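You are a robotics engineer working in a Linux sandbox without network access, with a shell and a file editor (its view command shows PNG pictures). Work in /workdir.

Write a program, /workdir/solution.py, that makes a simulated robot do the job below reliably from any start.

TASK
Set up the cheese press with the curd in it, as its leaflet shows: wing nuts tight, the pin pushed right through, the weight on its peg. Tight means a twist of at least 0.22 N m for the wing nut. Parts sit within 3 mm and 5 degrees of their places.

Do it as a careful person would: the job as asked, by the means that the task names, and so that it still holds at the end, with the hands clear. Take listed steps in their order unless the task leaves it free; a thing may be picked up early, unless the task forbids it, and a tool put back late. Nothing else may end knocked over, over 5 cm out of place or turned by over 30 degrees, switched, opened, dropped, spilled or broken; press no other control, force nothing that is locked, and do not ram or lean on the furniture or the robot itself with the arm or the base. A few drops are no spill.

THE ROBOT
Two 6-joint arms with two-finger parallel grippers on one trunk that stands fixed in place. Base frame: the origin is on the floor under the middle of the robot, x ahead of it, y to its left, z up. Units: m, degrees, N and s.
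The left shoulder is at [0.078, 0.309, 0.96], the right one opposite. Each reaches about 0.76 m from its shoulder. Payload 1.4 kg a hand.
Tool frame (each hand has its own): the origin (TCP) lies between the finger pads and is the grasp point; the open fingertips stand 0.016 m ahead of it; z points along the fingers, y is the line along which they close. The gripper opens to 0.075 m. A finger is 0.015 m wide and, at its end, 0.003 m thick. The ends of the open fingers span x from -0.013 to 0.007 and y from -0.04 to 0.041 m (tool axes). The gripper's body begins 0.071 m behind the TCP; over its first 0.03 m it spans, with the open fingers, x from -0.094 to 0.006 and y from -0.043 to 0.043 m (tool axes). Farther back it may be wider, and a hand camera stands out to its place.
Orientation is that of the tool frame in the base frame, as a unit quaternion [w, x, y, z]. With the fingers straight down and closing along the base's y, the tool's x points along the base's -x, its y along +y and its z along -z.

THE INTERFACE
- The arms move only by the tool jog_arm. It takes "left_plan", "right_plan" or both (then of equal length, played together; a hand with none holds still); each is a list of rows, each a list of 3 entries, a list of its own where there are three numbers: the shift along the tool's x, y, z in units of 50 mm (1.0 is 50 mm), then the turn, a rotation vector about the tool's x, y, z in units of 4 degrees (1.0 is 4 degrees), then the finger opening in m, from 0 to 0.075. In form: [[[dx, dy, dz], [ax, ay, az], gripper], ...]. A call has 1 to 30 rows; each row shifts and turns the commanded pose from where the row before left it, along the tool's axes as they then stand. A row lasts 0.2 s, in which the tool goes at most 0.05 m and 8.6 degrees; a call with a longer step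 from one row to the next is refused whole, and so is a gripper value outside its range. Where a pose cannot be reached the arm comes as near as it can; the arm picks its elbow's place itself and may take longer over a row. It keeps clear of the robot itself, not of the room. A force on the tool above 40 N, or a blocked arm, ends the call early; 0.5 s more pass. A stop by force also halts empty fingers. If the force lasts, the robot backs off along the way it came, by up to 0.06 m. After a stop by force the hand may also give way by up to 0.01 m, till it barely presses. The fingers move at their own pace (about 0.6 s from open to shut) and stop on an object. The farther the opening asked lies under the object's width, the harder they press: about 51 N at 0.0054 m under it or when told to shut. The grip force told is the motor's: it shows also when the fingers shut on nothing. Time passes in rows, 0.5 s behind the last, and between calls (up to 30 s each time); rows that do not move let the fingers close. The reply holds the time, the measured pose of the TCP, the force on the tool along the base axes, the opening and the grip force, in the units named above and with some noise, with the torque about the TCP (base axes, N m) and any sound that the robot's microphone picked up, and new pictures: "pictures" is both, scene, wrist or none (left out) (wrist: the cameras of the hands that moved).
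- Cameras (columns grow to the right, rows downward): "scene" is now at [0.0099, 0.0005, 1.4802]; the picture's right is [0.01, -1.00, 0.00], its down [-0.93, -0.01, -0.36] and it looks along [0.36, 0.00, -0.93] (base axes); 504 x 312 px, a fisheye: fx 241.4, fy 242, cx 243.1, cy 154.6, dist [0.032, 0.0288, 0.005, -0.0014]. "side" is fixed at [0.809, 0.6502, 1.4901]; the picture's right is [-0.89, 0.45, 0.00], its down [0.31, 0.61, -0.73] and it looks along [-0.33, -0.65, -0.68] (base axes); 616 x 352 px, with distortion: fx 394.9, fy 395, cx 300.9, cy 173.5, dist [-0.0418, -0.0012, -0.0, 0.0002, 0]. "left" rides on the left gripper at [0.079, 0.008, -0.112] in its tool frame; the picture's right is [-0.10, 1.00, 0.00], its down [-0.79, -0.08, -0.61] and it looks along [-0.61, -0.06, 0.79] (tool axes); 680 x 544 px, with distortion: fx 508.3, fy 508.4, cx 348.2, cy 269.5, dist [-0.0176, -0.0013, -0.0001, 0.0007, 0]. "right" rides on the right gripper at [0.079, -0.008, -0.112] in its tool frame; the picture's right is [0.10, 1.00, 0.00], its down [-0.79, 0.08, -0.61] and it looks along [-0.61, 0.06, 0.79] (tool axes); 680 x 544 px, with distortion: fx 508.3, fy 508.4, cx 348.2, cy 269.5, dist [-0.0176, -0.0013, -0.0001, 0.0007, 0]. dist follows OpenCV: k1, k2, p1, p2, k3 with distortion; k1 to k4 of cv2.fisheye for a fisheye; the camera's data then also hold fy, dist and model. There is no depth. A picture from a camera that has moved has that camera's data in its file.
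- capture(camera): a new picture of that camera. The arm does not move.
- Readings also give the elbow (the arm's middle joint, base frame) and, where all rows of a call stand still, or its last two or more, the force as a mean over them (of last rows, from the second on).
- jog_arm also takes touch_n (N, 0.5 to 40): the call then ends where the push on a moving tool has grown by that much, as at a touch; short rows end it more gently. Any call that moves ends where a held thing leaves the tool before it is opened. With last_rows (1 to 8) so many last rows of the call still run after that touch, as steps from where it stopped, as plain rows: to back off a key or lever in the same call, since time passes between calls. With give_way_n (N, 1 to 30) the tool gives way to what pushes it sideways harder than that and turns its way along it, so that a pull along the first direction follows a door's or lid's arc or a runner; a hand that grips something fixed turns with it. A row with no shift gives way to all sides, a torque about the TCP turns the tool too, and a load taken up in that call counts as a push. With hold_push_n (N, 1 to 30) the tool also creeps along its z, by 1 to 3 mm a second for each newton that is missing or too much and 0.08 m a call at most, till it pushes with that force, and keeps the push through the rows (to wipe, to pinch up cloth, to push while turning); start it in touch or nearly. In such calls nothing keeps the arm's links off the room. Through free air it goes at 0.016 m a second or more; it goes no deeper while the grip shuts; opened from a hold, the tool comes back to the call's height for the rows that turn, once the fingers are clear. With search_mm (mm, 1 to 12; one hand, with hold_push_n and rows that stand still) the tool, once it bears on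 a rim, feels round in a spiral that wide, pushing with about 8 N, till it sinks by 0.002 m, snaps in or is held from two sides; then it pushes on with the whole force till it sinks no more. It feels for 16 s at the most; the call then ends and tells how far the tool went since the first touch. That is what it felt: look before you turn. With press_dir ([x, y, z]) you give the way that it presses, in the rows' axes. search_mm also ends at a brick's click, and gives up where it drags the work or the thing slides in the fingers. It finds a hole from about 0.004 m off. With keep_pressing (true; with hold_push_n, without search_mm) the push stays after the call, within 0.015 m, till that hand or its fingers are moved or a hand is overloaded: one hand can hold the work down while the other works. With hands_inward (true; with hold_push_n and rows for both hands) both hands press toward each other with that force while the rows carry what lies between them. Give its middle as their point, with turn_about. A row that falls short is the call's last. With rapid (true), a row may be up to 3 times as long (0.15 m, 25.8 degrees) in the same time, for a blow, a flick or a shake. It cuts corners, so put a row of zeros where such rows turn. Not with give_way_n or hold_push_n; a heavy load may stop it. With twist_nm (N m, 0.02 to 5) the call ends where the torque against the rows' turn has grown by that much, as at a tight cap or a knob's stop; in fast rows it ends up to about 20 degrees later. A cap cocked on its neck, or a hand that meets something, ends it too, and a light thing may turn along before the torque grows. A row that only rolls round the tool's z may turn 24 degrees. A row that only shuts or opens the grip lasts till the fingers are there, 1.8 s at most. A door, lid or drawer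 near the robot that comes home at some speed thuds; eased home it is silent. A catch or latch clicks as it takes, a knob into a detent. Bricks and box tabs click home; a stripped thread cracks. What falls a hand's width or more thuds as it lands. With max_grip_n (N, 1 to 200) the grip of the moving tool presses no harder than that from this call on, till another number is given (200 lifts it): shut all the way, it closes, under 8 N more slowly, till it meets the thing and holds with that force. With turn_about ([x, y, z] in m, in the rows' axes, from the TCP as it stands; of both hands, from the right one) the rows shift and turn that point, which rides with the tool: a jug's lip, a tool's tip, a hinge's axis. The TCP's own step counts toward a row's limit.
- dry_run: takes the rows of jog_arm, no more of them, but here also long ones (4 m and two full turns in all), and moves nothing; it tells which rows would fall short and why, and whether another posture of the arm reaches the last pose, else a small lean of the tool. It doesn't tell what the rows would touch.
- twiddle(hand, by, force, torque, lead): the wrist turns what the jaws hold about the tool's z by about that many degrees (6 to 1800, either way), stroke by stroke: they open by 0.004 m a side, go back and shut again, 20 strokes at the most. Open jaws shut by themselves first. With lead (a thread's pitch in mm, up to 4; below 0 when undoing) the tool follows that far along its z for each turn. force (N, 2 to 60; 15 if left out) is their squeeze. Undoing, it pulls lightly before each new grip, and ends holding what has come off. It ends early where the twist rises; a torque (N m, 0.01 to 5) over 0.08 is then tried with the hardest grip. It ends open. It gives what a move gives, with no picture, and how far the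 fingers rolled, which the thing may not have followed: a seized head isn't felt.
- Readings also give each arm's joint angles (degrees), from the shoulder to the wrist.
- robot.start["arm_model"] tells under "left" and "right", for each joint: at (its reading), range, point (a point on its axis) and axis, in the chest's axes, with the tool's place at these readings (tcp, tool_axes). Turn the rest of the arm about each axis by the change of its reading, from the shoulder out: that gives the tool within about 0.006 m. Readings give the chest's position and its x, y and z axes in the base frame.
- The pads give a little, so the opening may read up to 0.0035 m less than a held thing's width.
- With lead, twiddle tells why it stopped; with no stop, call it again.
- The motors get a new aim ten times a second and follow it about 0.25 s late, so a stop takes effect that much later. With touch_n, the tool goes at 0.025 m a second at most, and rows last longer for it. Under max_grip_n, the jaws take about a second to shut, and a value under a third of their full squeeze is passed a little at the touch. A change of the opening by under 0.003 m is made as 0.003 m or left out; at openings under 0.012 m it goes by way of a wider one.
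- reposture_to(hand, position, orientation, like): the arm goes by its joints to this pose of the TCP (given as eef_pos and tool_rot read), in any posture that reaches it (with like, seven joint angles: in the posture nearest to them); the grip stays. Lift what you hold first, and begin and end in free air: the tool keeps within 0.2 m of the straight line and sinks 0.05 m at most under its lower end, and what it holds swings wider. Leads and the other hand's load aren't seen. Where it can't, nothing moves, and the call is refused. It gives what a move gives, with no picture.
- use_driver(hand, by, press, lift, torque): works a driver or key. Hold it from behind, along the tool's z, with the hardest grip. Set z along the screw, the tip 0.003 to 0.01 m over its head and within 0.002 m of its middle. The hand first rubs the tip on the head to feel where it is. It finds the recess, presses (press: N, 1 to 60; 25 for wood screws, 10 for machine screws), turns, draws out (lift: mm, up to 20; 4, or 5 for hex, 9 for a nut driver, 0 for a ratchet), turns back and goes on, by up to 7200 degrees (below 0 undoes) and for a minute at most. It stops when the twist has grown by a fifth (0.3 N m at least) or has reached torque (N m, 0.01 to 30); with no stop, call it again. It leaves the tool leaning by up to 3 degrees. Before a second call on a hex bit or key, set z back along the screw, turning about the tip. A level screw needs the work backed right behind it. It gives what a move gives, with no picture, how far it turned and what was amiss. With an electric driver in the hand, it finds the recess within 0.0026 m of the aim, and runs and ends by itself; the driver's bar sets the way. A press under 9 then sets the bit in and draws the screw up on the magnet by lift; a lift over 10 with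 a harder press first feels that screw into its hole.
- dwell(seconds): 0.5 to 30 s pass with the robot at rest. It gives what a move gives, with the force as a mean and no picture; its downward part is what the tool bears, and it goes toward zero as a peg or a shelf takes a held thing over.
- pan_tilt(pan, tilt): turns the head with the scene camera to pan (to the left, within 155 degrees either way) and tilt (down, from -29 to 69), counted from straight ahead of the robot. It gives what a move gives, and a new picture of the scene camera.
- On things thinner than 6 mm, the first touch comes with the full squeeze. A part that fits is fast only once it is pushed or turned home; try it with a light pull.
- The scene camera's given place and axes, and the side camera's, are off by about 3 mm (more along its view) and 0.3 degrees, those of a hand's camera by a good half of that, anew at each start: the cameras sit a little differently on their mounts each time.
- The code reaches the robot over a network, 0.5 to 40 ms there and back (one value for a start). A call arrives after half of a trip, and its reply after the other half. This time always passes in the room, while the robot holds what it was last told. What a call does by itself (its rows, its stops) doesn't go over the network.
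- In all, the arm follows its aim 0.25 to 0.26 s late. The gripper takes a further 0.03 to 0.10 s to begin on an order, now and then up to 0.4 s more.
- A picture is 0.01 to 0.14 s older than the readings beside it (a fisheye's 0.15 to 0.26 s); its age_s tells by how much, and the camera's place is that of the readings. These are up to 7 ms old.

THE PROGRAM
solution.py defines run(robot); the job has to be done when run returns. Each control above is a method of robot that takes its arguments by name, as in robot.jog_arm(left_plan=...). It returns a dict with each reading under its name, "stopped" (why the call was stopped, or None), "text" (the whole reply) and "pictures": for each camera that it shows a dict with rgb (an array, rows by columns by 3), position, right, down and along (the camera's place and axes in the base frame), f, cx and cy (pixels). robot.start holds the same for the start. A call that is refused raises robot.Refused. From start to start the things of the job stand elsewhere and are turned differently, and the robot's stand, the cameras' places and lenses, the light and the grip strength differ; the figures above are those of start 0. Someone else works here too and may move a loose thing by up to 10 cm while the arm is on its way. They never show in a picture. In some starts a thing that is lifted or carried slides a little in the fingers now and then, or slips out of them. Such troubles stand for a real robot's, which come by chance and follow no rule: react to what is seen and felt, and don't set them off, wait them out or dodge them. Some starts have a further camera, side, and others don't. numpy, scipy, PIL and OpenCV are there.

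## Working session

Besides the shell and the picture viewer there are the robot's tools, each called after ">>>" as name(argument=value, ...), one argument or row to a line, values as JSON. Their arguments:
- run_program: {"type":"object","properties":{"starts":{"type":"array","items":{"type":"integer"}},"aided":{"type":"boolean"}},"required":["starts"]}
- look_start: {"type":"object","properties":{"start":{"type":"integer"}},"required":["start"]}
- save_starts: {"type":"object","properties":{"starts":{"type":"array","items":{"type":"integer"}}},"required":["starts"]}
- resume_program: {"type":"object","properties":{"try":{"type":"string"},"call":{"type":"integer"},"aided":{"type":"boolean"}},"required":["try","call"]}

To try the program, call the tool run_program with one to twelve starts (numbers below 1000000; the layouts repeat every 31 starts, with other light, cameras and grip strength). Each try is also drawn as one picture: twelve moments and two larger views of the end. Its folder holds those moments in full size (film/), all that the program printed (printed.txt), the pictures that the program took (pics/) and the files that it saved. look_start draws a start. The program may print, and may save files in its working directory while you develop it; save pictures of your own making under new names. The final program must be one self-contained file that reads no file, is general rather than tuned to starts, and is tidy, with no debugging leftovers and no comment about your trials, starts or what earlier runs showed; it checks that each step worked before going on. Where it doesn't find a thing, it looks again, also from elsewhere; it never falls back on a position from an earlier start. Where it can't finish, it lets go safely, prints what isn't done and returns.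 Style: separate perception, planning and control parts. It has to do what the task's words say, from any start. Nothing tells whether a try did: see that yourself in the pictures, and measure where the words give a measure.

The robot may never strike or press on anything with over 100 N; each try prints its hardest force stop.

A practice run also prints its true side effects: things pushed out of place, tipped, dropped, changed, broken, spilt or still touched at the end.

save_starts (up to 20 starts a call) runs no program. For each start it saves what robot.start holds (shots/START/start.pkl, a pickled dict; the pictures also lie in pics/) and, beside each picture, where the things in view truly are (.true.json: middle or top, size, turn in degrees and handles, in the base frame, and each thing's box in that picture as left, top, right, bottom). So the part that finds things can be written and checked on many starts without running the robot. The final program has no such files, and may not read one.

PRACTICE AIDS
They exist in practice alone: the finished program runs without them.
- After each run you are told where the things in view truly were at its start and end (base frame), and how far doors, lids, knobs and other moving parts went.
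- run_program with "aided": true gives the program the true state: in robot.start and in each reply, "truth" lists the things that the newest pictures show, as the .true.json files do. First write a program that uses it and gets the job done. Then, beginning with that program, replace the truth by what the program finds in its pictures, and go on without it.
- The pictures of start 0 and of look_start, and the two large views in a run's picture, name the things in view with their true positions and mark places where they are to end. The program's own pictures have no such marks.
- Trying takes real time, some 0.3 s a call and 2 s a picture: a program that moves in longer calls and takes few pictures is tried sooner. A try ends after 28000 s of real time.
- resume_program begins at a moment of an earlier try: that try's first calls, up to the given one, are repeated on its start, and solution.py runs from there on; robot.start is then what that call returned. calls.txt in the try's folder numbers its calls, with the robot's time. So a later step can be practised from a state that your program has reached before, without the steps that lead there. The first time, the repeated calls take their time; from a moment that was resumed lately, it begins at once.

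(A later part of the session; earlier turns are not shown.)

```bash
cd /workdir && ls && wc -l src/* dev/*.py && cat build.sh && cat src/00_head* src/10_parts*
```

```text
__pycache__
build.sh
ck
dev
pics
runs
shots
solution.py
src
start0
tmp
   257 src/00_head.py
   109 src/10_parts.py
    85 src/15_chain.py
   137 src/20_frames.py
   249 src/22_view.py
   303 src/24_search.py
   128 src/26_scene.py
   168 src/50_space.py
   336 src/52_moves.py
   213 src/70_rig.py
   209 src/80_hands.py
    63 src/90_job.py
    44 dev/dry.py
    14 dev/ed.py
    25 dev/fake.py
    87 dev/harness.py
  2344 dev/hlib.py
    15 dev/hv.py
  2257 dev/lib.py
    18 dev/plot.py
    33 dev/viz.py
    32 dev/x_ctl.py
    41 dev/x_ctl2.py
    25 dev/x_ctl3.py
    14 dev/x_nut.py
    14 dev/x_run.py
    34 dev/x_survey.py
   150 dev/xlib.py
  7404 total
#!/bin/bash
# usage: build.sh [extra files...]  -> solution.py (src + extras); lib.py is src only
cd /workdir; cat src/*.py > dev/lib.py; cat src/*.py dev/harness.py > dev/hlib.py; cat src/*.py "$@" > solution.py; python -m py_compile solution.py
"""Sets up the cheese press as its leaflet shows.

The file has five parts: geometry (shapes of the parts and of the robot), perception (where things
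are), planning (how to take and place them), control (moving the arms) and the job itself.
Poses are 4x4 matrices; lengths are metres unless a table of sizes says millimetres.
"""
import itertools

import cv2
import numpy as np
from scipy.spatial import ConvexHull
from scipy.spatial.transform import Rotation

MM = 0.001
DEG = np.pi / 180
X, Y, Z = np.eye(3)
HANDS = ("left", "right")


class Trouble(Exception):
    """A step did not work out."""


def other_than(hand):
    return HANDS[hand == "left"]


# ======================================================================================
# Geometry
# ======================================================================================

def norm(v):
    return np.sqrt(np.sum(np.square(v), axis=-1))


def unit(v):
    return np.asarray(v) / np.maximum(norm(v), 1e-12)[..., None]


def rotation(vector):
    vector = np.asarray(vector, float)
    return Rotation.from_rotvec(vector.reshape(-1, 3)).as_matrix().reshape(vector.shape + (3,))


def rotation_vector(matrix):
    return Rotation.from_matrix(matrix[..., :3, :3]).as_rotvec()


def pose_of(matrix=np.eye(3), place=(0, 0, 0)):
    matrix, place = np.asarray(matrix, float), np.asarray(place, float)
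    out = np.zeros(np.broadcast_shapes(matrix.shape[:-2], place.shape[:-1]) + (4, 4))
    out[..., :3, :3], out[..., :3, 3], out[..., 3, 3] = matrix, place, 1
    return out


def shift(vector):
    return pose_of(place=vector)


def turn(vector, about=(0, 0, 0)):
    matrix, about = rotation(vector), np.asarray(about, float)
    return pose_of(matrix, about - (matrix @ about[..., None])[..., 0])


def inverse(pose):
    back = np.swapaxes(pose[..., :3, :3], -1, -2)
    return pose_of(back, -(back @ pose[..., :3, 3:])[..., 0])


def spin(pose, vectors):
    return vectors @ np.swapaxes(pose[..., :3, :3], -1, -2)


def carry(pose, points):
    points = np.asarray(points, float)
    return spin(pose, points) + (pose[..., None, :3, 3] if points.ndim > 1 else pose[..., :3, 3])


def angle_between(a, b):
    return np.arccos(np.clip(np.sum(unit(a) * unit(b), axis=-1), -1, 1))


def align(a, b):
    """The least rotation vector that turns direction a into direction b."""
    return unit(np.cross(a, b)) * angle_between(a, b)[..., None]


def between(first, last, shares):
    """Poses on the straight way from one to another."""
    shares = np.asarray(shares)[:, None]
    turns = rotation(shares * rotation_vector(last @ inverse(first)))
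    return pose_of(turns @ first[:3, :3], first[:3, 3] + shares * (last - first)[:3, 3])


def spaced(low, high, step):
    """Middles of the equal pieces, about step long, from low to high."""
    count = max(1, int(round(abs(high - low) / step)))
    return low + (high - low) * (np.arange(count) + 0.5) / count


def thinned(points, step):
    return points[np.unique(np.round(points / step), axis=0, return_index=True)[1]]


def grid(*axes):
    return np.array(list(itertools.product(*axes)), float)


class Hull:
    """A convex solid, given by its corners and the radius of its edges in millimetres."""

    def __init__(self, corners, stuff=None, soft=0.3):
        self.corners, self.stuff, self.soft = np.array(corners, float) * MM, stuff, soft * MM
        self.hull = ConvexHull(self.corners)
        self.planes = np.unique(self.hull.equations.round(7), axis=0)

    def distance(self, points):
        beyond = points @ self.planes[:, :3].T + self.planes[:, 3]
        return beyond.max(axis=-1)

    def crossed(self, start, ray, grow):
        """Whether the stretches from start to start + ray pass through the solid."""
        room = grow - (start @ self.planes[:, :3].T + self.planes[:, 3])
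        rate = ray @ self.planes[:, :3].T + 1e-12
        reach = room / rate
        return np.where(rate < 0, reach, 0).max(axis=1) < np.where(rate > 0, reach, 1).min(axis=1).clip(max=1)

    def edges(self, step):
        """Rows of point, tangent and the normals of the two faces that meet there."""
        hull, rows = self.hull, []
        for i, corners in enumerate(hull.simplices):
            for k, j in enumerate(hull.neighbors[i]):
                first, second = hull.equations[i, :3], hull.equations[j, :3]
                if i < j and first @ second < 0.999:
                    a, b = self.corners[np.delete(corners, k)]
                    rows += [[a + (b - a) * t, unit(b - a), first, second] for t in spaced(0, 1, step / norm(b - a))]
        return rows

    def stations(self, step):
        return []

    def skin(self, step):
        """Rows of point and normal, spread over the faces."""
        rows = []
        for plane in self.planes:
            normal = plane[:3]
            face = self.corners[np.abs(self.corners @ normal + plane[3]) < 1e-6]
            u = unit(np.cross(normal, Z if abs(normal[2]) < 0.9 else X))
            v = np.cross(normal, u)
            flat = grid(*(spaced((face @ w).min(), (face @ w).max(), step) for w in (u, v)))
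            points = flat @ [u, v] - plane[3] * normal
            rows += [[p, normal] for p in points[self.distance(points) < 1e-6]]
        return rows


class Tube:
    """A round solid with an optional bore, in millimetres, from low to high along its axis."""

    def __init__(self, diameter, low, high, stuff=None, bore=0, at=(0, 0, 0), axis=Z, soft=0.3):
        self.radius, self.bore, self.low, self.high = diameter / 2 * MM, bore / 2 * MM, low * MM, high * MM
        self.at, self.axis, self.stuff, self.soft = np.array(at, float) * MM, axis, stuff, soft * MM
        rim = self.spokes(self.radius, self.radius / 2) * self.radius
        self.corners = np.vstack([self.at + rim + axis * h for h in (self.low, self.high)])

    def spokes(self, radius, step):
        angles = spaced(0, 2 * np.pi, min(step / radius, 30 * DEG))[:, None]
        return np.cos(angles) * np.roll(self.axis, 1) + np.sin(angles) * np.roll(self.axis, 2)

    def distance(self, points):
        points = points - self.at
        height = points @ self.axis
        out = np.sqrt(np.maximum(np.sum(points * points, axis=-1) - height * height, 0))
        across = np.maximum(out - self.radius, self.bore - out) if self.bore else out - self.radius
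        along = np.maximum(self.low - height, height - self.high)
        return np.where((across > 0) & (along > 0), np.hypot(across, along), np.maximum(across, along))

    def crossed(self, start, ray, grow):
        start = start - self.at
        height, climb = start @ self.axis, ray @ self.axis + 1e-12
        ends = np.array([self.low - grow - height, self.high + grow - height]) / climb
        first, last = ends.min(axis=0).clip(min=0), ends.max(axis=0).clip(max=1)
        start, ray = start - height[:, None] * self.axis, ray - climb[:, None] * self.axis
        nearest = np.clip(-np.sum(start * ray, axis=1) / (np.sum(ray * ray, axis=1) + 1e-12), first, last)
        out = [norm(start + ray * t[:, None]) for t in (first, nearest, last)]
        hollow = np.maximum(out[0], out[2]) < self.bore - grow if self.bore else False
        return (first < last) & (out[1] < self.radius + grow) & ~np.asarray(hollow)

    def circles(self, radius, facing, step):
        return [[self.at + spoke * radius + self.axis * height, np.cross(self.axis, spoke), self.axis * side,
                 spoke * facing]
                for height, side in ((self.low, -1), (self.high, 1)) for spoke in self.spokes(radius, step)]

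    def edges(self, step):
        return self.circles(self.radius, 1, step) + (self.circles(self.bore, -1, step) if self.bore else [])

    def stations(self, step):
        """Rows of a point on the axis, the axis and the signed radius, for the two outlines."""
        return [np.r_[self.at + self.axis * h, self.axis, self.radius * side]
                for h in spaced(self.low + self.soft, self.high - self.soft, step) for side in (1, -1)]

    def skin(self, step):
        rows = [[self.at + spoke * radius + self.axis * h, spoke * facing]
                for radius, facing in ((self.radius, 1), (self.bore, -1)) if radius > step * (facing < 0)
                for h in spaced(self.low, self.high, step) for spoke in self.spokes(radius, step)]
        return rows + [[self.at + spoke * radius + self.axis * height, self.axis * side]
                       for height, side in ((self.low, -1), (self.high, 1))
                       for radius in spaced(self.bore, self.radius, step) for spoke in self.spokes(radius, step)]


def box(x, y, z, stuff=None, soft=0.3):
    return Hull(grid(x, y, z), stuff, soft)


def both(half):
    return -half, half


class Shape:
    """Solids and the holes through them, with the edges and surface points that pictures show.

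    Marks are small spots of another stuff that tell which way round the shape lies. A shiny shape
    has its stuff's colour only where it faces up.
    """

    def __init__(self, solids, holes=(), step=4, marks=(), shiny=False):
        self.solids, self.shiny, self.step, step = solids, shiny, step * MM, step * MM
        self.marks = [(np.array(point) * MM, stuff) for point, stuff in marks]
        self.corners = np.vstack([s.corners for s in solids])
        self.bounds = np.array([self.corners.min(axis=0), self.corners.max(axis=0)])
        self.middle = self.bounds.mean(axis=0)
        self.reach = norm(self.corners - self.middle).max()
        edges = [(row, s.soft) for s in solids for row in s.edges(step)]
        edges += [(row[:3] + row[2:3], 0) for hole in holes for row in hole.circles(hole.radius, -1, step / 2)]
        rows, softs = np.array([row for row, _ in edges]), np.array([soft for _, soft in edges])
        bare = self.distance(rows[:, 0] + 0.3 * MM * (rows[:, 2] + rows[:, 3])) > -0.1 * MM
        self.edges, self.softs = rows[bare], softs[bare]
        self.stations = np.array([row for s in solids for row in s.stations(step)]).reshape(-1, 7)
        skin = [(row, s.stuff) for s in solids for row in s.skin(1.5 * step)]
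        rows, stuffs = np.array([row for row, _ in skin]), np.array([stuff for _, stuff in skin])
        bare = self.distance(rows[:, 0] + MM * rows[:, 1]) > 0.5 * MM
        for hole in holes:
            bare &= hole.distance(rows[:, 0]) > MM
        self.skin, self.stuff = rows[bare], solids[0].stuff
        self.tinted = self.skin[stuffs[bare] == self.stuff]
        self.points = np.vstack([self.edges[:, 0], self.skin[:, 0]])
        self.sparse = thinned(self.points, 12 * MM)

    def distance(self, points):
        return np.min([s.distance(points) for s in self.solids], axis=0)

    def crossed(self, start, ray, grow):
        t = np.clip(np.sum((self.middle - start) * ray, axis=1) / np.sum(ray * ray, axis=1), 0, 1)
        near = norm(start + ray * t[:, None] - self.middle) < self.reach + grow
        if near.any():
            near[near] = np.any([s.crossed(start[near], ray[near], grow) for s in self.solids], axis=0)
        return near


# ---- The parts. Sizes in millimetres; z is up as a part sits in the press. ----

TABLE_TOP = 0.74
DECK = 28
PRESS_AXIS = -36
ROD_SPAN = 88
RODS = (PRESS_AXIS - ROD_SPAN, PRESS_AXIS + ROD_SPAN)
ROD_TOP = 155
STUDS = grid(both(38.8), both(38.8)) + (PRESS_AXIS, 0)
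PIVOT = (-35, 50.4)
LEVER_HOLE = (-103, 11)
LEVER_PEG = 97


def wing(side):
    outline = ((7, 3.5), (18.3, 12), (18.3, 16.5), (14.5, 17.8), (7, 10.5))
    return Hull([(side * x, y, z) for x, z in outline for y in both(1.7)], "brass")


SHAPES = {
    "board": Shape([box(both(160), both(130), (0, 10), "green", soft=2)], step=10),
    "holder": Shape([box(both(14), both(14), (0, 16), "pale")], [Tube(15, 0, 16)], step=3),
    "base": Shape([box(both(150), both(65), (0, DECK), "pale", soft=3)]
                  + [Tube(8, DECK, ROD_TOP, at=(x, 0, 0), soft=1) for x in RODS]
                  + [Tube(7.6, DECK - 3, DECK + 7, at=(x, y, 0), soft=3) for x, y in STUDS], step=5,
                  marks=[((x, y, DECK + 4), "red") for x, y in STUDS] + [((x, 0, ROD_TOP - 5), "grey") for x in RODS]),
    "dish": Shape([Tube(100, 0, 18, "grey", bore=95), Tube(95, 0, 4, "grey"), Tube(73, 4, 8, "grey", bore=69)],
                  step=6),
    "mould": Shape([Tube(67, 0, 52, "grey", bore=59.8), Tube(60, 0, 3, "grey")], step=5),
    "curd": Shape([Tube(54, 0, 40, "grey", soft=3)]),
    "follower": Shape([Tube(58, 0, 12, "red", soft=0.8), Tube(28, 12, 26, "red", soft=0.8)]),
    "pillar": Shape([Tube(25.7, 0, 92, "red", bore=9.2)], step=3),
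    "bridge": Shape([box(both(104), both(19), (0, 16), "pale")]
                    + [box((PIVOT[0] - 11, PIVOT[0] + 11), (7.6 * s, 15.5 * s), (16, 61), "pale") for s in (1, -1)],
                    [Tube(d, 0, 16, at=(x, 0, 0)) for x, d in ((-ROD_SPAN, 9), (0, 14.8), (ROD_SPAN, 9))]
                    + [Tube(6.4, *ends, at=(PIVOT[0], 0, PIVOT[1]), axis=Y) for ends in ((-15.5, -7.6), (7.6, 15.5))]),
    "nut": Shape([Tube(17, 0, 11, "brass", bore=8.2), wing(1), wing(-1)], step=2),
    "plunger": Shape([Tube(13.8, 0, 45, "grey"), Tube(22, 45, 58, "grey", soft=3)], step=2.5, shiny=True),
    "lever": Shape([box(both(115), both(7), (0, 22), "red"), Tube(8, 22, 38, at=(LEVER_PEG, 0, 0))],
                   [Tube(6.4, -7, 7, at=(LEVER_HOLE[0], 0, LEVER_HOLE[1]), axis=Y)],
                   marks=[((LEVER_PEG, 0, 37), "grey")]),
    "pin": Shape([Hull([(9.3 * np.cos(a), 9.3 * np.sin(a), z) for a in np.arange(6) * 60 * DEG for z in (0, 18)],
                       "brass"), Tube(6, -37, 0, "brass")], step=2.5),
    "weight": Shape([Tube(44, 0, 28, "dark", bore=9.2, soft=0.8)], step=3),
}

LEAFLET = Hull([(x, y, z) for x, z in ((-3, 0), (80, 280), (220, 0)) for y in both(230)])

COUNTS = {"base": 1, "dish": 1, "mould": 1, "curd": 1, "lever": 1, "bridge": 1, "follower": 1, "pillar": 2,
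          "weight": 1, "pin": 1, "nut": 2, "holder": 1, "plunger": 1}
FLAT = ("board", "base", "holder")
ROUND = ("dish", "mould", "curd", "follower", "pillar", "plunger", "weight")
EITHER_END = ("curd", "pillar", "weight")

# The ways in which a part can lie, the usual one first: its own direction that then points down.
RESTS = {"dish": [-Z, Z], "mould": [-Z, X, Z], "curd": [-Z, X], "follower": [-Z, Z, X + Z], "pillar": [-Z, X],
         "bridge": [-Z, Y, -Y], "nut": [-Z, Y, Y - Z, Z], "plunger": [-Z, X - 0.08 * Z, Z], "lever": [-Z, Y, -Y],
         "pin": [Y, Z], "weight": [-Z, X], "board": [-Z], "base": [-Z], "holder": [-Z]}


def squashed_curd(width):
    """The curd's shape between fingers that close along its y."""
    solid, = SHAPES["curd"].solids
    rim = solid.spokes(solid.radius, 0.006) * [solid.radius, np.clip(width / 2, 0.02, solid.radius), 0]
    return Shape([Hull(np.vstack([rim, rim + Z * solid.high]) / MM, solid.stuff, solid.soft / MM)])


def symmetries(kind):
    """The turns that leave a part looking the same."""
    count = 24 if kind in ROUND else {"pin": 6, "holder": 4, "nut": 2, "board": 2}.get(kind, 1)
    turns = turn(Z * np.linspace(0, 2 * np.pi, count, endpoint=False)[:, None])
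    return np.vstack([turns, turns @ turn(X * np.pi, SHAPES[kind].middle)]) if kind in EITHER_END else turns


def resting(kind, down):
    """The part's pose with that direction down, its middle over the origin and its foot at height nought."""
    shape = SHAPES[kind]
    pose = turn(align(down, -Z) if down[2] < 1 or down[0] else X * np.pi) @ shift(-shape.middle)
    return shift(-Z * carry(pose, shape.corners)[:, 2].min()) @ pose


# ---- The hand, in its tool frame. ----

WIDE_OPEN = 0.075
FINGERTIP = 0.016


def finger(side):
    """A finger whose pad lies in the plane y = 0."""
    cuts = ((16, -3, 0, 2.5), (-14, -31, 0.5, 6.5), (-58, -80, 2.5, 24.6))
    rings = [grid((back, 7.5), (side * inner, side * outer), [z]) for z, back, inner, outer in cuts]
    return Shape([Hull(np.vstack(pair)) for pair in zip(rings, rings[1:])], step=5)


FINGERS = {side: finger(side) for side in (1, -1)}
PALM = Shape([box((-95, 7), both(43), (-86, -58)), Tube(58, -185, -86, at=(-44, 0, 0)),
              box((-15, 70), both(12), (-116, -104)), box((61, 97), both(26), (-128, -91))], step=8)


def hand_bodies(tool, gap):
    return [(PALM, tool)] + [(FINGERS[side], tool @ shift(Y * side * gap / 2)) for side in FINGERS]


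def tool_axes(yaw, pitch, lean=0):
    """Fingers down, then leaned to the left, swung ahead by pitch and turned about the vertical."""
    yaw, pitch, lean = (np.asarray(angle, float)[..., None] for angle in (yaw, pitch, lean))
    return rotation(yaw * Z) @ rotation(-pitch * Y) @ rotation(lean * X) @ np.diag([-1.0, 1, -1])
```

```bash
cd /workdir && cat src/15_chain* src/20_frames*
```

```text
class Chain:
    """Kinematics of one arm: a swivel, three parallel joints, a sideways joint and a roll.

    stand tells how the whole arm is displaced from where the robot reckons it to be.
    """

    JOINTS = [0, 1, 3, 4, 5, 6]

    def __init__(self, start, hand, stand=pose_of):
        self.stand = stand
        model, chest = start["arm_model"][hand], np.array(start["chest position"])
        self.rest = np.array(model["at"])[self.JOINTS] * DEG
        self.limits = np.array(model["range"])[self.JOINTS] * DEG
        self.points = np.array(model["point"])[self.JOINTS] + chest
        self.axes = unit(np.array(model["axis"])[self.JOINTS])
        self.rest_pose = pose_of(Rotation.from_matrix(np.array(model["tool_axes"]).T).as_matrix(), model["tcp"] + chest)
        self.foot = self.points[0]
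        wrist = self.points[4] + self.axes[4] * ((self.points[5] - self.points[4]) @ self.axes[4])
        self.wrist_in_tool = carry(inverse(self.rest_pose), wrist)
        self.outward = np.cross(self.axes[1], Z)
        self.bends = np.array([self.flat(p, self.outward) for p in (*self.points[1:4], wrist)])

    def flat(self, point, outward):
        """A point of the arm's plane as a complex number: outward + i * up."""
        return np.sum((point - self.foot) * outward, axis=-1) + 1j * point[..., 2]

    def links(self, joints):
        """How each link has moved from its rest pose."""
        moves = turn(self.axes * (joints - self.rest)[..., None], self.points)
        moves[..., 0, :, :] = self.stand() @ moves[..., 0, :, :]
        for i in range(1, 6):
            moves[..., i, :, :] = moves[..., i - 1, :, :] @ moves[..., i, :, :]
        return moves

    def tool(self, joints):
        return self.links(joints)[..., 5, :, :] @ self.rest_pose

    def screws(self, joints):
        """Columns of the tool's twist (shift at the origin, turn) for each joint."""
        links = self.links(joints)
        axes, points = (links[:, :3, :3] @ self.axes[..., None])[..., 0], carry(links, self.points[:, None])[:, 0]
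        return np.hstack([np.cross(points, axes), axes]).T

    def solve(self, poses):
        """Joint angles for tool poses, elbow up; NaN where out of reach. Limits are not applied."""
        def signed(a, b, axis):
            return np.arctan2(np.sum(np.cross(a, b) * axis, axis=-1), np.sum(a * b, axis=-1))

        poses = inverse(self.stand()) @ poses
        wrist = carry(poses, self.wrist_in_tool)
        outward = unit((wrist - self.foot) * [1, 1, 0])
        swivel = signed(self.outward, outward, self.axes[0])
        left = rotation(-swivel[..., None] * self.axes[0]) @ poses[..., :3, :3] @ self.rest_pose[:3, :3].T
        roll_axis, pitch_axis, side_axis = left @ self.axes[5], self.axes[3], self.axes[4]
        side = angle_between(roll_axis, pitch_axis) - angle_between(self.axes[5], pitch_axis)
        side = side * np.sign(np.cross(pitch_axis, self.axes[5]) @ side_axis)
        sideways = rotation(side[..., None] * side_axis)
        pitch = signed(np.cross(pitch_axis, sideways @ self.axes[5]), np.cross(pitch_axis, roll_axis), pitch_axis)
        rolled = np.swapaxes(rotation(pitch[..., None] * pitch_axis) @ sideways, -1, -2) @ left
        roll = signed(side_axis, rolled @ side_axis, self.axes[5])
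        upper, fore, last = np.diff(self.bends)
        span = self.flat(wrist, outward) - last * np.exp(-1j * pitch) - self.bends[0]
        cosine = (abs(upper) ** 2 + abs(span) ** 2 - abs(fore) ** 2) / (2 * abs(upper) * abs(span))
        elbow = abs(upper) * np.exp(1j * (np.angle(span) + np.arccos(np.clip(cosine, -1, 1))))
        first, second = np.angle(upper / elbow), np.angle(fore / (span - elbow))
        joints = self.rest + np.stack([swivel, first, second - first, pitch - second, side, roll], axis=-1)
        joints = (joints + np.pi) % (2 * np.pi) - np.pi
        return np.where((np.abs(cosine) < 1)[..., None], joints, np.nan)

    def balls(self, joints):
        """Centres and radii of balls that cover the forearm and the wrist."""
        elbow, pitch = self.points[2:4]
        wrist = carry(self.rest_pose, self.wrist_in_tool)
        cover = [(2, elbow + (pitch - elbow) * t, 0.045) for t in np.linspace(0, 1, 6)]
        cover += [(3, wrist + self.axes[4] * 0.06, 0.045), (3, (wrist + pitch) / 2 + self.axes[4] * 0.04, 0.04)]
        links = self.links(joints)
        centres = [carry(links[..., link, :, :], centre) for link, centre, _ in cover]
        return np.stack(centres, axis=-2), np.array([radius for _, _, radius in cover])

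    def spare(self, joints):
        """The least angle left to a joint's end; the elbow stays bent."""
        room = np.minimum(joints - self.limits[:, 0], self.limits[:, 1] - joints).min(axis=-1)
        return np.nan_to_num(np.minimum(room, joints[..., 2] - 24 * DEG), nan=-np.pi)


# ======================================================================================
# Perception
# ======================================================================================

def spread_of(shift_mm, turn_deg):
    return np.r_[np.broadcast_to(shift_mm, 3) * MM, np.broadcast_to(turn_deg, 3) * DEG]


class Error:
    """Small unknown corrections, and how large they are expected to be."""

    def __init__(self, spread):
        self.spread, self.value = np.array(spread, float), np.zeros(len(spread))


class Frame:
    """A pose in a parent's axes, known up to an error about a pivot.

    The parent is None (the room), another Frame, a Posture, or the name of the hand that holds it.
    """

    def __init__(self, guess, spread, parent=None, pivot=(0, 0, 0)):
        self.assume(guess, spread, parent, pivot)

    def assume(self, guess, spread, parent=None, pivot=(0, 0, 0)):
        self.guess, self.error, self.parent, self.pivot = guess, Error(spread), parent, np.array(pivot, float)

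    def recentre(self):
        """Takes the present pose as the guess for further fits."""
        self.assume(self.local(), self.error.spread, self.parent, self.pivot)

    def local(self):
        value = self.error.value
        return shift(value[:3]) @ turn(value[3:], carry(self.guess, self.pivot)) @ self.guess

    def carrier(self, postures):
        return postures[self.parent] if self.parent in HANDS else self.parent

    def pose(self, postures=None):
        parent = self.carrier(postures)
        return parent.pose(postures) @ self.local() if parent else self.local()

    def levers(self, postures):
        """For each error on the way to the room, the twist that it gives this frame."""
        parent = self.carrier(postures)
        axes = parent.pose(postures)[:3, :3] if parent else np.eye(3)
        pivot = carry(self.pose(postures), self.pivot)
        own = np.block([[axes, np.cross(pivot, axes.T).T], [np.zeros((3, 3)), axes]])
        return [(self.error, own)] + (parent.levers(postures) if parent else [])


class Thing(Frame):
    def __init__(self, kind, guess, spread, parent=None):
        self.kind, self.shape = kind, SHAPES[kind]
        super().__init__(guess, spread, parent, self.shape.middle)

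    def assume(self, guess, spread, parent=None, pivot=None):
        self.shape = self.shape if parent in HANDS else SHAPES[self.kind]
        super().assume(guess, spread, parent, self.shape.middle if pivot is None else pivot)

    def middle(self, postures=None):
        return carry(self.pose(postures), self.shape.middle)


class Limb:
    """How an arm's true joint angles, its stand and its camera's mount differ from what is read.

    The readings are about right for the fingertips at a usual working place, so a joint's offset
    turns the hand there without shifting it.
    """

    PLAY = np.array([0.15, 0.05, 0, 0.03, 0.1, 0.1]) * DEG
    SAG = np.array([0, 0.13, 0, 0.16, 0.16, 0]) * DEG
    SLACK = np.array([0, 0, 0, 0.12, 0.2, 0]) * DEG

    def __init__(self, start, hand):
        self.hand, self.side = hand, 1 if hand == "left" else -1
        self.reckoned, self.chain = Chain(start, hand), Chain(start, hand, self.stand)
        usual = np.array([0.4, 0.3 * self.side, 0.9])
        screws = self.reckoned.screws(self.reckoned.solve(pose_of(tool_axes(0, 0), usual)))
        self.drift = screws[:3] + np.cross(screws[3:].T, usual).T
        self.offsets = Error(np.array([0.6, 0.8, 1.5, 3, 2, 2]) * DEG)
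        lean = turn(np.array([0.16 * self.side, -0.63, 0]) * DEG, self.reckoned.foot)
        self.footing = Frame(lean, spread_of(3, [0.4, 0.4, 0.01]), pivot=usual)
        mount = inverse(read_tool(start, hand)) @ read_camera(start["pictures"][hand])
        self.camera = Frame(mount, spread_of(1.7, 0.17), hand)

    def errors(self):
        return [self.offsets, self.footing.error, self.camera.error]

    def stand(self):
        return shift(-self.drift @ self.offsets.value) @ self.footing.local()

    def bend(self, joints, heading):
        """True minus read angles: fixed offsets, gear play behind the last motion, and sag."""
        centre = carry(self.chain.tool(joints), [-0.04, 0, -0.14])
        load = self.chain.screws(joints).T @ np.r_[-12 * Z, np.cross(centre, -12 * Z)]
        return self.offsets.value - self.PLAY * heading + self.SAG * load + self.SLACK * np.tanh(load / 0.08)


class Posture:
    """An arm as it stood at one reading."""

    def __init__(self, limb, joints, heading, gap):
        self.limb, self.read, self.gap = limb, joints, gap
        self.strain = limb.bend(joints, heading) - limb.offsets.value
        self.error = Error(np.array([0.1, 0.06, 0.06, 0.17, 0.17, 0.17]) * DEG)
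        self.known = None, None

    def joints(self):
        return self.read + self.strain + self.limb.offsets.value + self.error.value

    def pose(self, postures=None):
        state = np.r_[self.joints(), self.limb.footing.error.value]
        if not np.array_equal(state, self.known[0]):
            self.known = state, self.limb.chain.tool(self.joints())
        return self.known[1]

    def levers(self, postures):
        screws = self.limb.chain.screws(self.joints())
        unshifted = screws - np.vstack([self.limb.drift, np.zeros((3, 6))])
        return [(self.error, screws), (self.limb.offsets, unshifted)] + self.limb.footing.levers(postures)

    def bodies(self):
        return hand_bodies(self.pose(), self.gap)


def read_tool(reading, hand):
    w, x, y, z = reading[hand + "_tool_rot"]
    return pose_of(Rotation.from_quat([x, y, z, w]).as_matrix(), reading[hand + "_eef_pos"])


def read_camera(picture):
    axes = np.array([picture["right"], picture["down"], picture["along"]]).T
    return pose_of(Rotation.from_matrix(axes).as_matrix(), picture["position"])
```

```bash
cd /workdir && cat src/22_view* src/26_scene*
```

```text
class Lens:
    def __init__(self, picture):
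        self.size = np.array(picture["rgb"].shape[1::-1])
        self.focal = np.array([picture["f"], picture.get("fy", picture["f"])])
        self.centre = np.array([picture["cx"], picture["cy"]])
        self.dist, self.fisheye = np.array(picture.get("dist", np.zeros(5))), picture.get("model") == "fisheye"

    def project(self, points):
        """Pixels of points given in the camera's axes."""
        depth = np.maximum(points[..., 2], MM)
        x, y, k = points[..., 0] / depth, points[..., 1] / depth, self.dist.tolist()
        square = x * x + y * y
        if self.fisheye:
            radius = np.sqrt(square) + 1e-9
            angle = np.arctan(radius)
            square = angle * angle
            scale = angle / radius * (1 + square * (k[0] + square * (k[1] + square * (k[2] + square * k[3]))))
            u, v = x * scale, y * scale
        else:
            square = np.minimum(square, 2)
            scale = 1 + square * (k[0] + square * (k[1] + square * k[4])) + 2 * k[2] * y + 2 * k[3] * x
            u, v = x * scale + k[3] * square, y * scale + k[2] * square
        return np.stack([u, v], axis=-1) * self.focal + self.centre

    def shows(self, pixels, border=3):
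        return np.all((pixels > border) & (pixels < self.size - 1 - border), axis=-1)

    def index(self, points):
        """The pixel of each point, counted row by row; what lies outside falls on the border."""
        pixels = np.clip(self.project(points) + 0.5, 0, self.size - 1).astype(np.int32)
        return pixels[..., 1] * self.size[0] + pixels[..., 0]

    def covered(self, bodies, grow):
        """Mask of what these bodies, posed in the camera's axes, cover."""
        mask = np.zeros(self.size[::-1], np.uint8)
        for corners in (carry(pose, solid.corners) for shape, pose in bodies for solid in shape.solids):
            if corners[:, 2].min() > 0.02:
                cv2.fillConvexPoly(mask, cv2.convexHull(self.project(corners).round().astype(np.int32)), 1)
        return cv2.dilate(mask, np.ones((2 * grow + 1,) * 2, np.uint8))


def sample(image, pixels, method=cv2.INTER_LINEAR):
    rows = np.asarray(pixels, np.float32).reshape(-1, pixels.shape[-2], 2)
    return cv2.remap(image, rows, None, method).reshape(pixels.shape[:-1] + image.shape[2:])


class Outline:
    """The edges of a posed shape that face an eye.

    corners lie on the sharp solid, points on its rounded edges; out is nought except on the rim.
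    """

    def __init__(self, shape, pose, eye):
        eye = carry(inverse(pose), eye)
        corners, tangents, first, second = shape.edges.transpose(1, 0, 2)
        facing = [np.sum(normal * (eye - corners), axis=1) > 0 for normal in (first, second)]
        rim, keep, mean = (facing[0] ^ facing[1])[:, None], facing[0] | facing[1], first + second
        out = unit(np.cross(tangents, eye - corners))
        out *= np.sign(np.sum(out * mean, axis=1))[:, None]
        core = mean / (1 + np.sum(first * second, axis=1))[:, None]
        points = corners + shape.softs[:, None] * (np.where(rim, out, unit(mean)) - core)
        trust = np.where(rim[:, 0], 1, 1 / (1 + (shape.softs / MM) ** 2))

        centres, axes, radii = shape.stations[:, :3], shape.stations[:, 3:6], shape.stations[:, 6:]
        sideways = np.cross(axes, eye - centres)
        sine = np.minimum(np.abs(radii) / np.maximum(norm(sideways)[:, None], 1e-6), 1)
        sideways, seen = unit(sideways), sine[:, 0] < 1
        spokes = np.sign(radii) * sideways * np.sqrt(1 - sine ** 2) + np.cross(sideways, axes) * sine
        flanks = (centres + spokes * np.abs(radii))[seen]

        self.corners, self.points = (carry(pose, np.vstack([p[keep], flanks])) for p in (corners, points))
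        self.tangents = spin(pose, np.vstack([tangents[keep], axes[seen]]))
        self.out = spin(pose, np.vstack([(out * rim)[keep], spokes[seen]]))
        self.trust = np.r_[trust[keep], np.ones(len(flanks))]


def in_sight(points, eye, bodies, grow):
    clear, rays = np.ones(len(points), bool), eye - points - 0.045 * unit(eye - points)
    for shape, pose in bodies:
        back = inverse(pose)
        clear &= ~shape.crossed(carry(back, points), spin(back, rays), grow)
    return clear


# Brightness, redness and yellowness of each stuff against the table's wood: mean and spread.
TINTS = {"wood": ((0, 0, 0), (0.16, 0.011, 0.06)),
         "pale": ((0, -0.04, -0.03), (0.23, 0.015, 0.07)),
         "green": ((-0.17, -0.243, -0.25), (0.2, 0.022, 0.065)),
         "red": ((-0.25, 0.112, 0.01), (0.27, 0.038, 0.12)),
         "brass": ((-0.2, -0.12, 0.22), (0.31, 0.047, 0.17)),
         "grey": ((0.22, -0.109, -0.3), (0.24, 0.018, 0.07)),
         "dark": ((-0.62, -0.096, -0.26), (0.13, 0.017, 0.055))}
STUFFS = [*TINTS, "glare"]
UNKNOWN = len(STUFFS)


def tints(rgb):
    return np.log(rgb.astype(np.float32) + 60) @ np.float32([[0.3, 1, 0], [0.6, -1.25, 1], [0.1, 0.25, -1]])


def wood_tint(views):
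    """The table's tint in one camera: it is the reddest of the large surfaces."""
    points, found = grid(spaced(0.33, 0.62, 0.01), spaced(-0.5, 0.5, 0.01), [TABLE_TOP]), []
    for view in views:
        pixels = view.project(points)
        found.append(tints(sample(cv2.blur(view.rgb, (3, 3)), pixels)[view.lens.shows(pixels)
                                                                      & view.unhidden(points, [])]))
    found = np.vstack(found)
    low, high = np.percentile(found[:, 1], [72, 95])
    tint = np.median(found[(found[:, 1] >= low) & (found[:, 1] <= high)], axis=0)
    for _ in range(3):
        tint = np.median(found[np.all(np.abs(found - tint) < [0.5, 0.018, 0.15], axis=1)], axis=0)
    return tint


class View:
    """A picture, the camera that took it and the arms as they stood."""

    FAINT = 0.018

    def __init__(self, picture, camera, postures):
        self.lens, self.camera, self.postures = Lens(picture), camera, dict(postures)
        self.rgb = np.asarray(picture["rgb"])
        tone = cv2.GaussianBlur(np.log(self.rgb.astype(np.float32) + 25), (0, 0), 0.6)
        tone = tone @ np.float32([[0.4, 1.0, 0.35], [0.45, -1.0, 0.35], [0.15, 0, -0.7]])
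        dx, dy = (cv2.Scharr(tone, cv2.CV_32F, *order) / 32 for order in ((1, 0), (0, 1)))
        xx, xy, yy = np.sum(dx * dx, axis=2), np.sum(dx * dy, axis=2), np.sum(dy * dy, axis=2)
        self.slopes = np.dstack([xx + yy, xx - yy, 2 * xy]).astype(np.float16)

    def labels(self, wood):
        """Each pixel's stuff; unknown on the hands and on the picture's border."""
        tint = (tints(cv2.GaussianBlur(self.rgb, (0, 0), 0.8)) - wood).astype(np.float32)
        best, labels = np.full(tint.shape[:2], np.inf), np.zeros(tint.shape[:2], np.uint8)
        for label, (mean, spread) in enumerate(np.float32(list(TINTS.values()))):
            cost = (6 + np.square(tint - mean) @ spread ** -2) * np.prod(spread) ** 0.22
            labels[cost < best], best = label, np.minimum(cost, best)
        labels[(self.rgb[..., 0] > 250) & (labels != STUFFS.index("red"))] = STUFFS.index("glare")
        labels[(self.rgb[..., 1] > 236) | (self.rgb[..., 2] > 200)] = STUFFS.index("grey")
        labels[self.covered([body for posture in self.postures.values() for body in posture.bodies()], 5)] = UNKNOWN
        labels[[0, -1]] = labels[:, [0, -1]] = UNKNOWN
        return labels

    def covered(self, bodies, grow):
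        back = inverse(self.pose())
        return self.lens.covered([(shape, back @ pose) for shape, pose in bodies], grow) > 0

    def pose(self):
        return self.camera.pose(self.postures)

    def project(self, points):
        return self.lens.project(carry(inverse(self.pose()), points))

    def unhidden(self, points, things, held_by=None):
        """Which points neither a thing nor a hand covers."""
        eye = self.pose()[:3, 3]
        clear = in_sight(points, eye, [(t.shape, t.pose(self.postures)) for t in things], -0.4 * MM)
        for hand, posture in self.postures.items():
            clear &= in_sight(points, eye, posture.bodies(), (0.3 if hand == held_by else 2) * MM)
        return clear

    def edges_of(self, thing, things):
        """The thing's visible edge points with their pixels, normals in the picture and weights."""
        line = Outline(thing.shape, thing.pose(self.postures), self.pose()[:3, 3])
        pixels = self.project(line.points)
        keep = self.lens.shows(pixels)
        keep[keep] = self.unhidden(line.corners[keep], {thing, *things}, thing.parent)
        along = self.project(line.points[keep] + line.tangents[keep] * thing.shape.step) - pixels[keep]
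        weights = line.trust[keep] * np.minimum(1, norm(along) / 6)
        return line.points[keep], pixels[keep], unit(along[:, ::-1] * [1, -1]), weights

    def edges_near(self, pixels, normals, reach):
        """Offsets and clearness of the four best edges across each normal."""
        steps = np.arange(-reach - 1, reach + 2)
        lines = pixels[:, None] + steps[:, None] * normals[:, None]
        low, high = np.maximum(lines.min(axis=(0, 1)) - 3, 0).astype(int), (lines.max(axis=(0, 1)) + 4).astype(int)
        slopes = sample(self.slopes[low[1]:high[1], low[0]:high[0]].astype(np.float32), lines - low, cv2.INTER_CUBIC)
        doubled = np.c_[normals[:, 0] ** 2 - normals[:, 1] ** 2, 2 * normals[:, 0] * normals[:, 1]]
        across = np.sum(slopes[..., 1:] * doubled[:, None], axis=2)
        power = np.sqrt(np.maximum(slopes[..., 0] + across, 0) / 2)
        before, here, after = power[:, :-2], power[:, 1:-1], power[:, 2:]
        aligned = np.clip(2.5 * across / (np.abs(slopes[..., 0]) + 1e-9) - 1.2, 0, 1)[:, 1:-1]
        clear = here ** 2 / (here ** 2 + self.FAINT ** 2) * aligned * ((here > before) & (here >= after))
        offsets = steps[1:-1] + np.clip((after - before) / (2 * (2 * here - before - after) + 1e-9), -0.5, 0.5)
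        best = np.argsort(-clear, axis=1)[:, :4]
        return np.take_along_axis(offsets, best, 1), np.take_along_axis(clear, best, 1)


class Match:
    """The edges of one thing in one view, with the picture's edges near them."""

    def __init__(self, view, thing, things, reach):
        self.view, self.thing = view, thing
        self.points, pixels, normals, self.weights = view.edges_of(thing, things)
        if self.weights.sum() < 6:
            return
        self.offsets, self.clear = view.edges_near(pixels, normals, reach)
        moved = view.project(self.points + 0.1 * MM * np.eye(3)[:, None]) - pixels
        slope = np.sum(moved * normals, axis=2).T / (0.1 * MM)
        self.rows = np.hstack([slope, np.cross(self.points, slope)])

    def pull(self, moved, width):
        """Where each edge point is drawn to, and how surely."""
        near = self.clear * np.exp(-0.5 * ((self.offsets - moved[:, None]) / width) ** 2)
        total = near.sum(axis=1)
        return np.sum(near * self.offsets, axis=1) / (total + 1e-9), total / (total + 0.15)

    def supported(self):
        return self.weights @ np.max(self.clear * np.exp(-0.5 * (self.offsets / 1.3) ** 2), axis=1)


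def support(matches):
    """The share of the edges that the pictures bear out."""
    return sum(match.supported() for match in matches) / (sum(match.weights.sum() for match in matches) + 8)


def matches_of(views, seen, things, reach):
    matches = [Match(view, thing, things, reach) for view in views for thing in seen]
    return [match for match in matches if match.weights.sum() >= 6]


def adjust(views, seen, free, things=(), reaches=(8, 4, 3)):
    """Changes the free errors till the edges of the seen things lie on those in the views."""
    ends = np.cumsum([len(error.value) for error in free])
    slots = {error: slice(end - len(error.value), end) for error, end in zip(free, ends)}
    stiffness = np.concatenate([error.spread for error in free]) ** -2
    for reach in reaches:
        matches, rows = matches_of(views, seen, things, reach), []
        for match in matches:
            twist = np.zeros((6, ends[-1]))
            for sign, frame in ((1, match.thing), (-1, match.view.camera)):
                for error, lever in frame.levers(match.view.postures):
                    if error in slots:
                        twist[:, slots[error]] += sign * lever
            rows.append(twist)
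        value, step = np.concatenate([error.value for error in free]), np.zeros(ends[-1])
        for width in np.geomspace(reach / 2, max(0.8, reach / 5), 6):
            normal, drive = np.diag(stiffness), -stiffness * value
            for match, twist in zip(matches, rows):
                target, sure = match.pull(match.rows @ (twist @ step), width)
                weights = match.weights * sure * min(1, 80 / match.weights.sum()) / max(1, width / 2) ** 2
                weighted = match.rows.T * weights
                normal += twist.T @ (weighted @ match.rows) @ twist
                drive += twist.T @ (weighted @ target)
            step = np.linalg.solve(normal, drive)
        for error in free:
            error.value = error.value + step[slots[error]]
    return np.linalg.inv(normal)



class Scene:
    """What is known of the table and of the things on it."""

    def __init__(self, limbs):
        self.limbs, self.things, self.wood = limbs, [], {}
        self.rng, self.table = np.random.default_rng(0), Table()
        self.unseen_height = 0

    def all(self, kind):
        return [thing for thing in self.things if thing.kind == kind]

    def held(self, hand):
        return next((thing for thing in self.things if thing.parent == hand), None)

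    def loose(self):
        """The things that lie about: not in a hand and not in the press."""
        return [thing for thing in self.things if thing.parent is None and thing.kind != "base"]

    def press(self):
        return [thing for thing in self.things if isinstance(thing.parent, Thing) or thing.kind == "base"]

    def ground(self, places):
        """The height of the table, or of the board or the base on it."""
        heights = np.full(len(places), TABLE_TOP)
        for thing in self.all("board") + self.all("base"):
            slab = thing.shape.solids[0]
            under = slab.distance(carry(inverse(thing.pose()), np.c_[places, heights * 0 + TABLE_TOP + MM])) < 0
            heights[under] = TABLE_TOP + slab.corners[:, 2].max()
        return heights

    def room_distance(self, points, nearer=1):
        """How far the points are from the wall, the leaflets and, so many times over, the table."""
        top = nearer * (points[..., 2] - TABLE_TOP - self.unseen_height)
        top = np.maximum(top, self.table.near - 0.01 - points[..., 0])
        gaps = np.minimum(top, points[..., 1] - self.table.right)
        for pose in self.table.leaflets:
            gaps = np.minimum(gaps, LEAFLET.distance(carry(inverse(pose), points)))
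        return gaps

    def cells(self, step):
        """Places on the table in front of the leaflets."""
        table = self.table
        places = grid(np.arange(table.near - 0.01, 0.82, step), np.arange(table.right + 0.005, table.left, step))
        behind = [carry(inverse(pose), np.c_[places, np.zeros(len(places))]) for pose in table.leaflets]
        return places[np.all([(p[:, 0] < -0.005) | (np.abs(p[:, 1]) > 0.23) for p in behind], axis=0)]

    def sheets(self, views, whole=False):
        """What the views show of the table top, or all that they show."""
        for camera in {view.camera.parent for view in views} - set(self.wood):
            self.wood[camera] = wood_tint([view for view in views if view.camera.parent == camera])
        floor = None if whole else np.pad(self.cells(0.005), ((0, 0), (0, 1)), constant_values=TABLE_TOP)
        sheets = [Sheet(view, self.wood[view.camera.parent], floor) for view in views]
        for sheet, thing in itertools.product(sheets, self.things):
            if thing.kind != "board":
                sheet.explain(thing)
        return sheets

    def learn_table(self, view):
        """From the head's picture: the table and its two boards."""
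        sheet, = self.sheets([view], whole=True)
        self.table.learn(sheet, self.rng)
        self.things = []
        search = Search(self, [sheet], self.cells(Search.CELL))
        for _ in range(2):
            board, fit = search.find("board")
            if fit < 0.3:
                raise Trouble("the boards are not to be seen")
            self.things.append(board)
            sheet.explain(board)

    def learn_things(self, head_view, views):
        """From the hands' pictures: how the arms truly stand, and where the parts are."""
        for limb in self.limbs.values():
            own = self.sheets([view for view in views if view.camera is limb.camera], whole=True)
            calibrate(limb, own, self.things, self.rng)
            self.tie([sheet.view for sheet in own], [], (12, 8))
        self.tie(views + [head_view], self.things, (6, 4))
        for kinds, shown in ((["base"], views + [head_view]), (list(COUNTS), views)):
            self.search(self.sheets(shown), kinds, self.cells(Search.CELL))
            self.tie(views + [head_view], self.things, (5, 3))

    def search(self, sheets, kinds, cells):
        """Adds what is still missing of these kinds, as far as it shows."""
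        search = Search(self, sheets, cells)
        for least in (0.5, 0.3):
            for kind in kinds:
                while len(self.all(kind)) < COUNTS[kind]:
                    thing, fit = search.find(kind)
                    if fit < least:
                        break
                    self.things.append(thing)
                    for sheet in sheets:
                        sheet.explain(thing)

    def tie(self, views, free, reaches):
        """Fits the arms' errors, and the places of the free things, to many views at once."""
        hands = {view.camera.parent for view in views} & set(HANDS)
        errors = [error for hand in sorted(hands) for error in self.limbs[hand].errors()]
        errors += [view.postures[view.camera.parent].error if view.camera.parent else view.camera.error
                   for view in views]
        adjust(views, self.things, errors + [thing.error for thing in free], self.things, reaches)

    def follow(self, views, free, seen=None, reaches=(8, 4, 3)):
        """Fits the free things, and the arms as they stood, to pictures from close by."""
        postures = [view.postures[frame.parent] for view in views for frame in (view.camera, *free)
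                    if frame.parent in HANDS]
        adjust(views, seen or self.things, [frame.error for frame in dict.fromkeys(postures + free)], self.things,
               reaches)

    def fit(self, thing, views):
        """The share of the thing's edges that the views bear out."""
        return support(matches_of(views, [thing], self.things, 3))

    def locate(self, thing, views, radius):
        """Looks for a thing within a radius of where it was; False if it is not there."""
        self.things.remove(thing)
        self.follow(views, [])
        cells = self.cells(Search.CELL)
        search = Search(self, self.sheets(views), cells[norm(cells - thing.middle()[:2]) < radius])
        found, fit = max(search.best_of(thing.kind, [thing.pose()]), search.find(thing.kind), key=lambda f: f[1])
        self.things.append(thing)
        if fit > 0.4:
            thing.assume(found.pose(), found.error.spread / 2)
            self.follow(views, [thing], reaches=(4, 3))
            thing.recentre()
        return fit > 0.4
```

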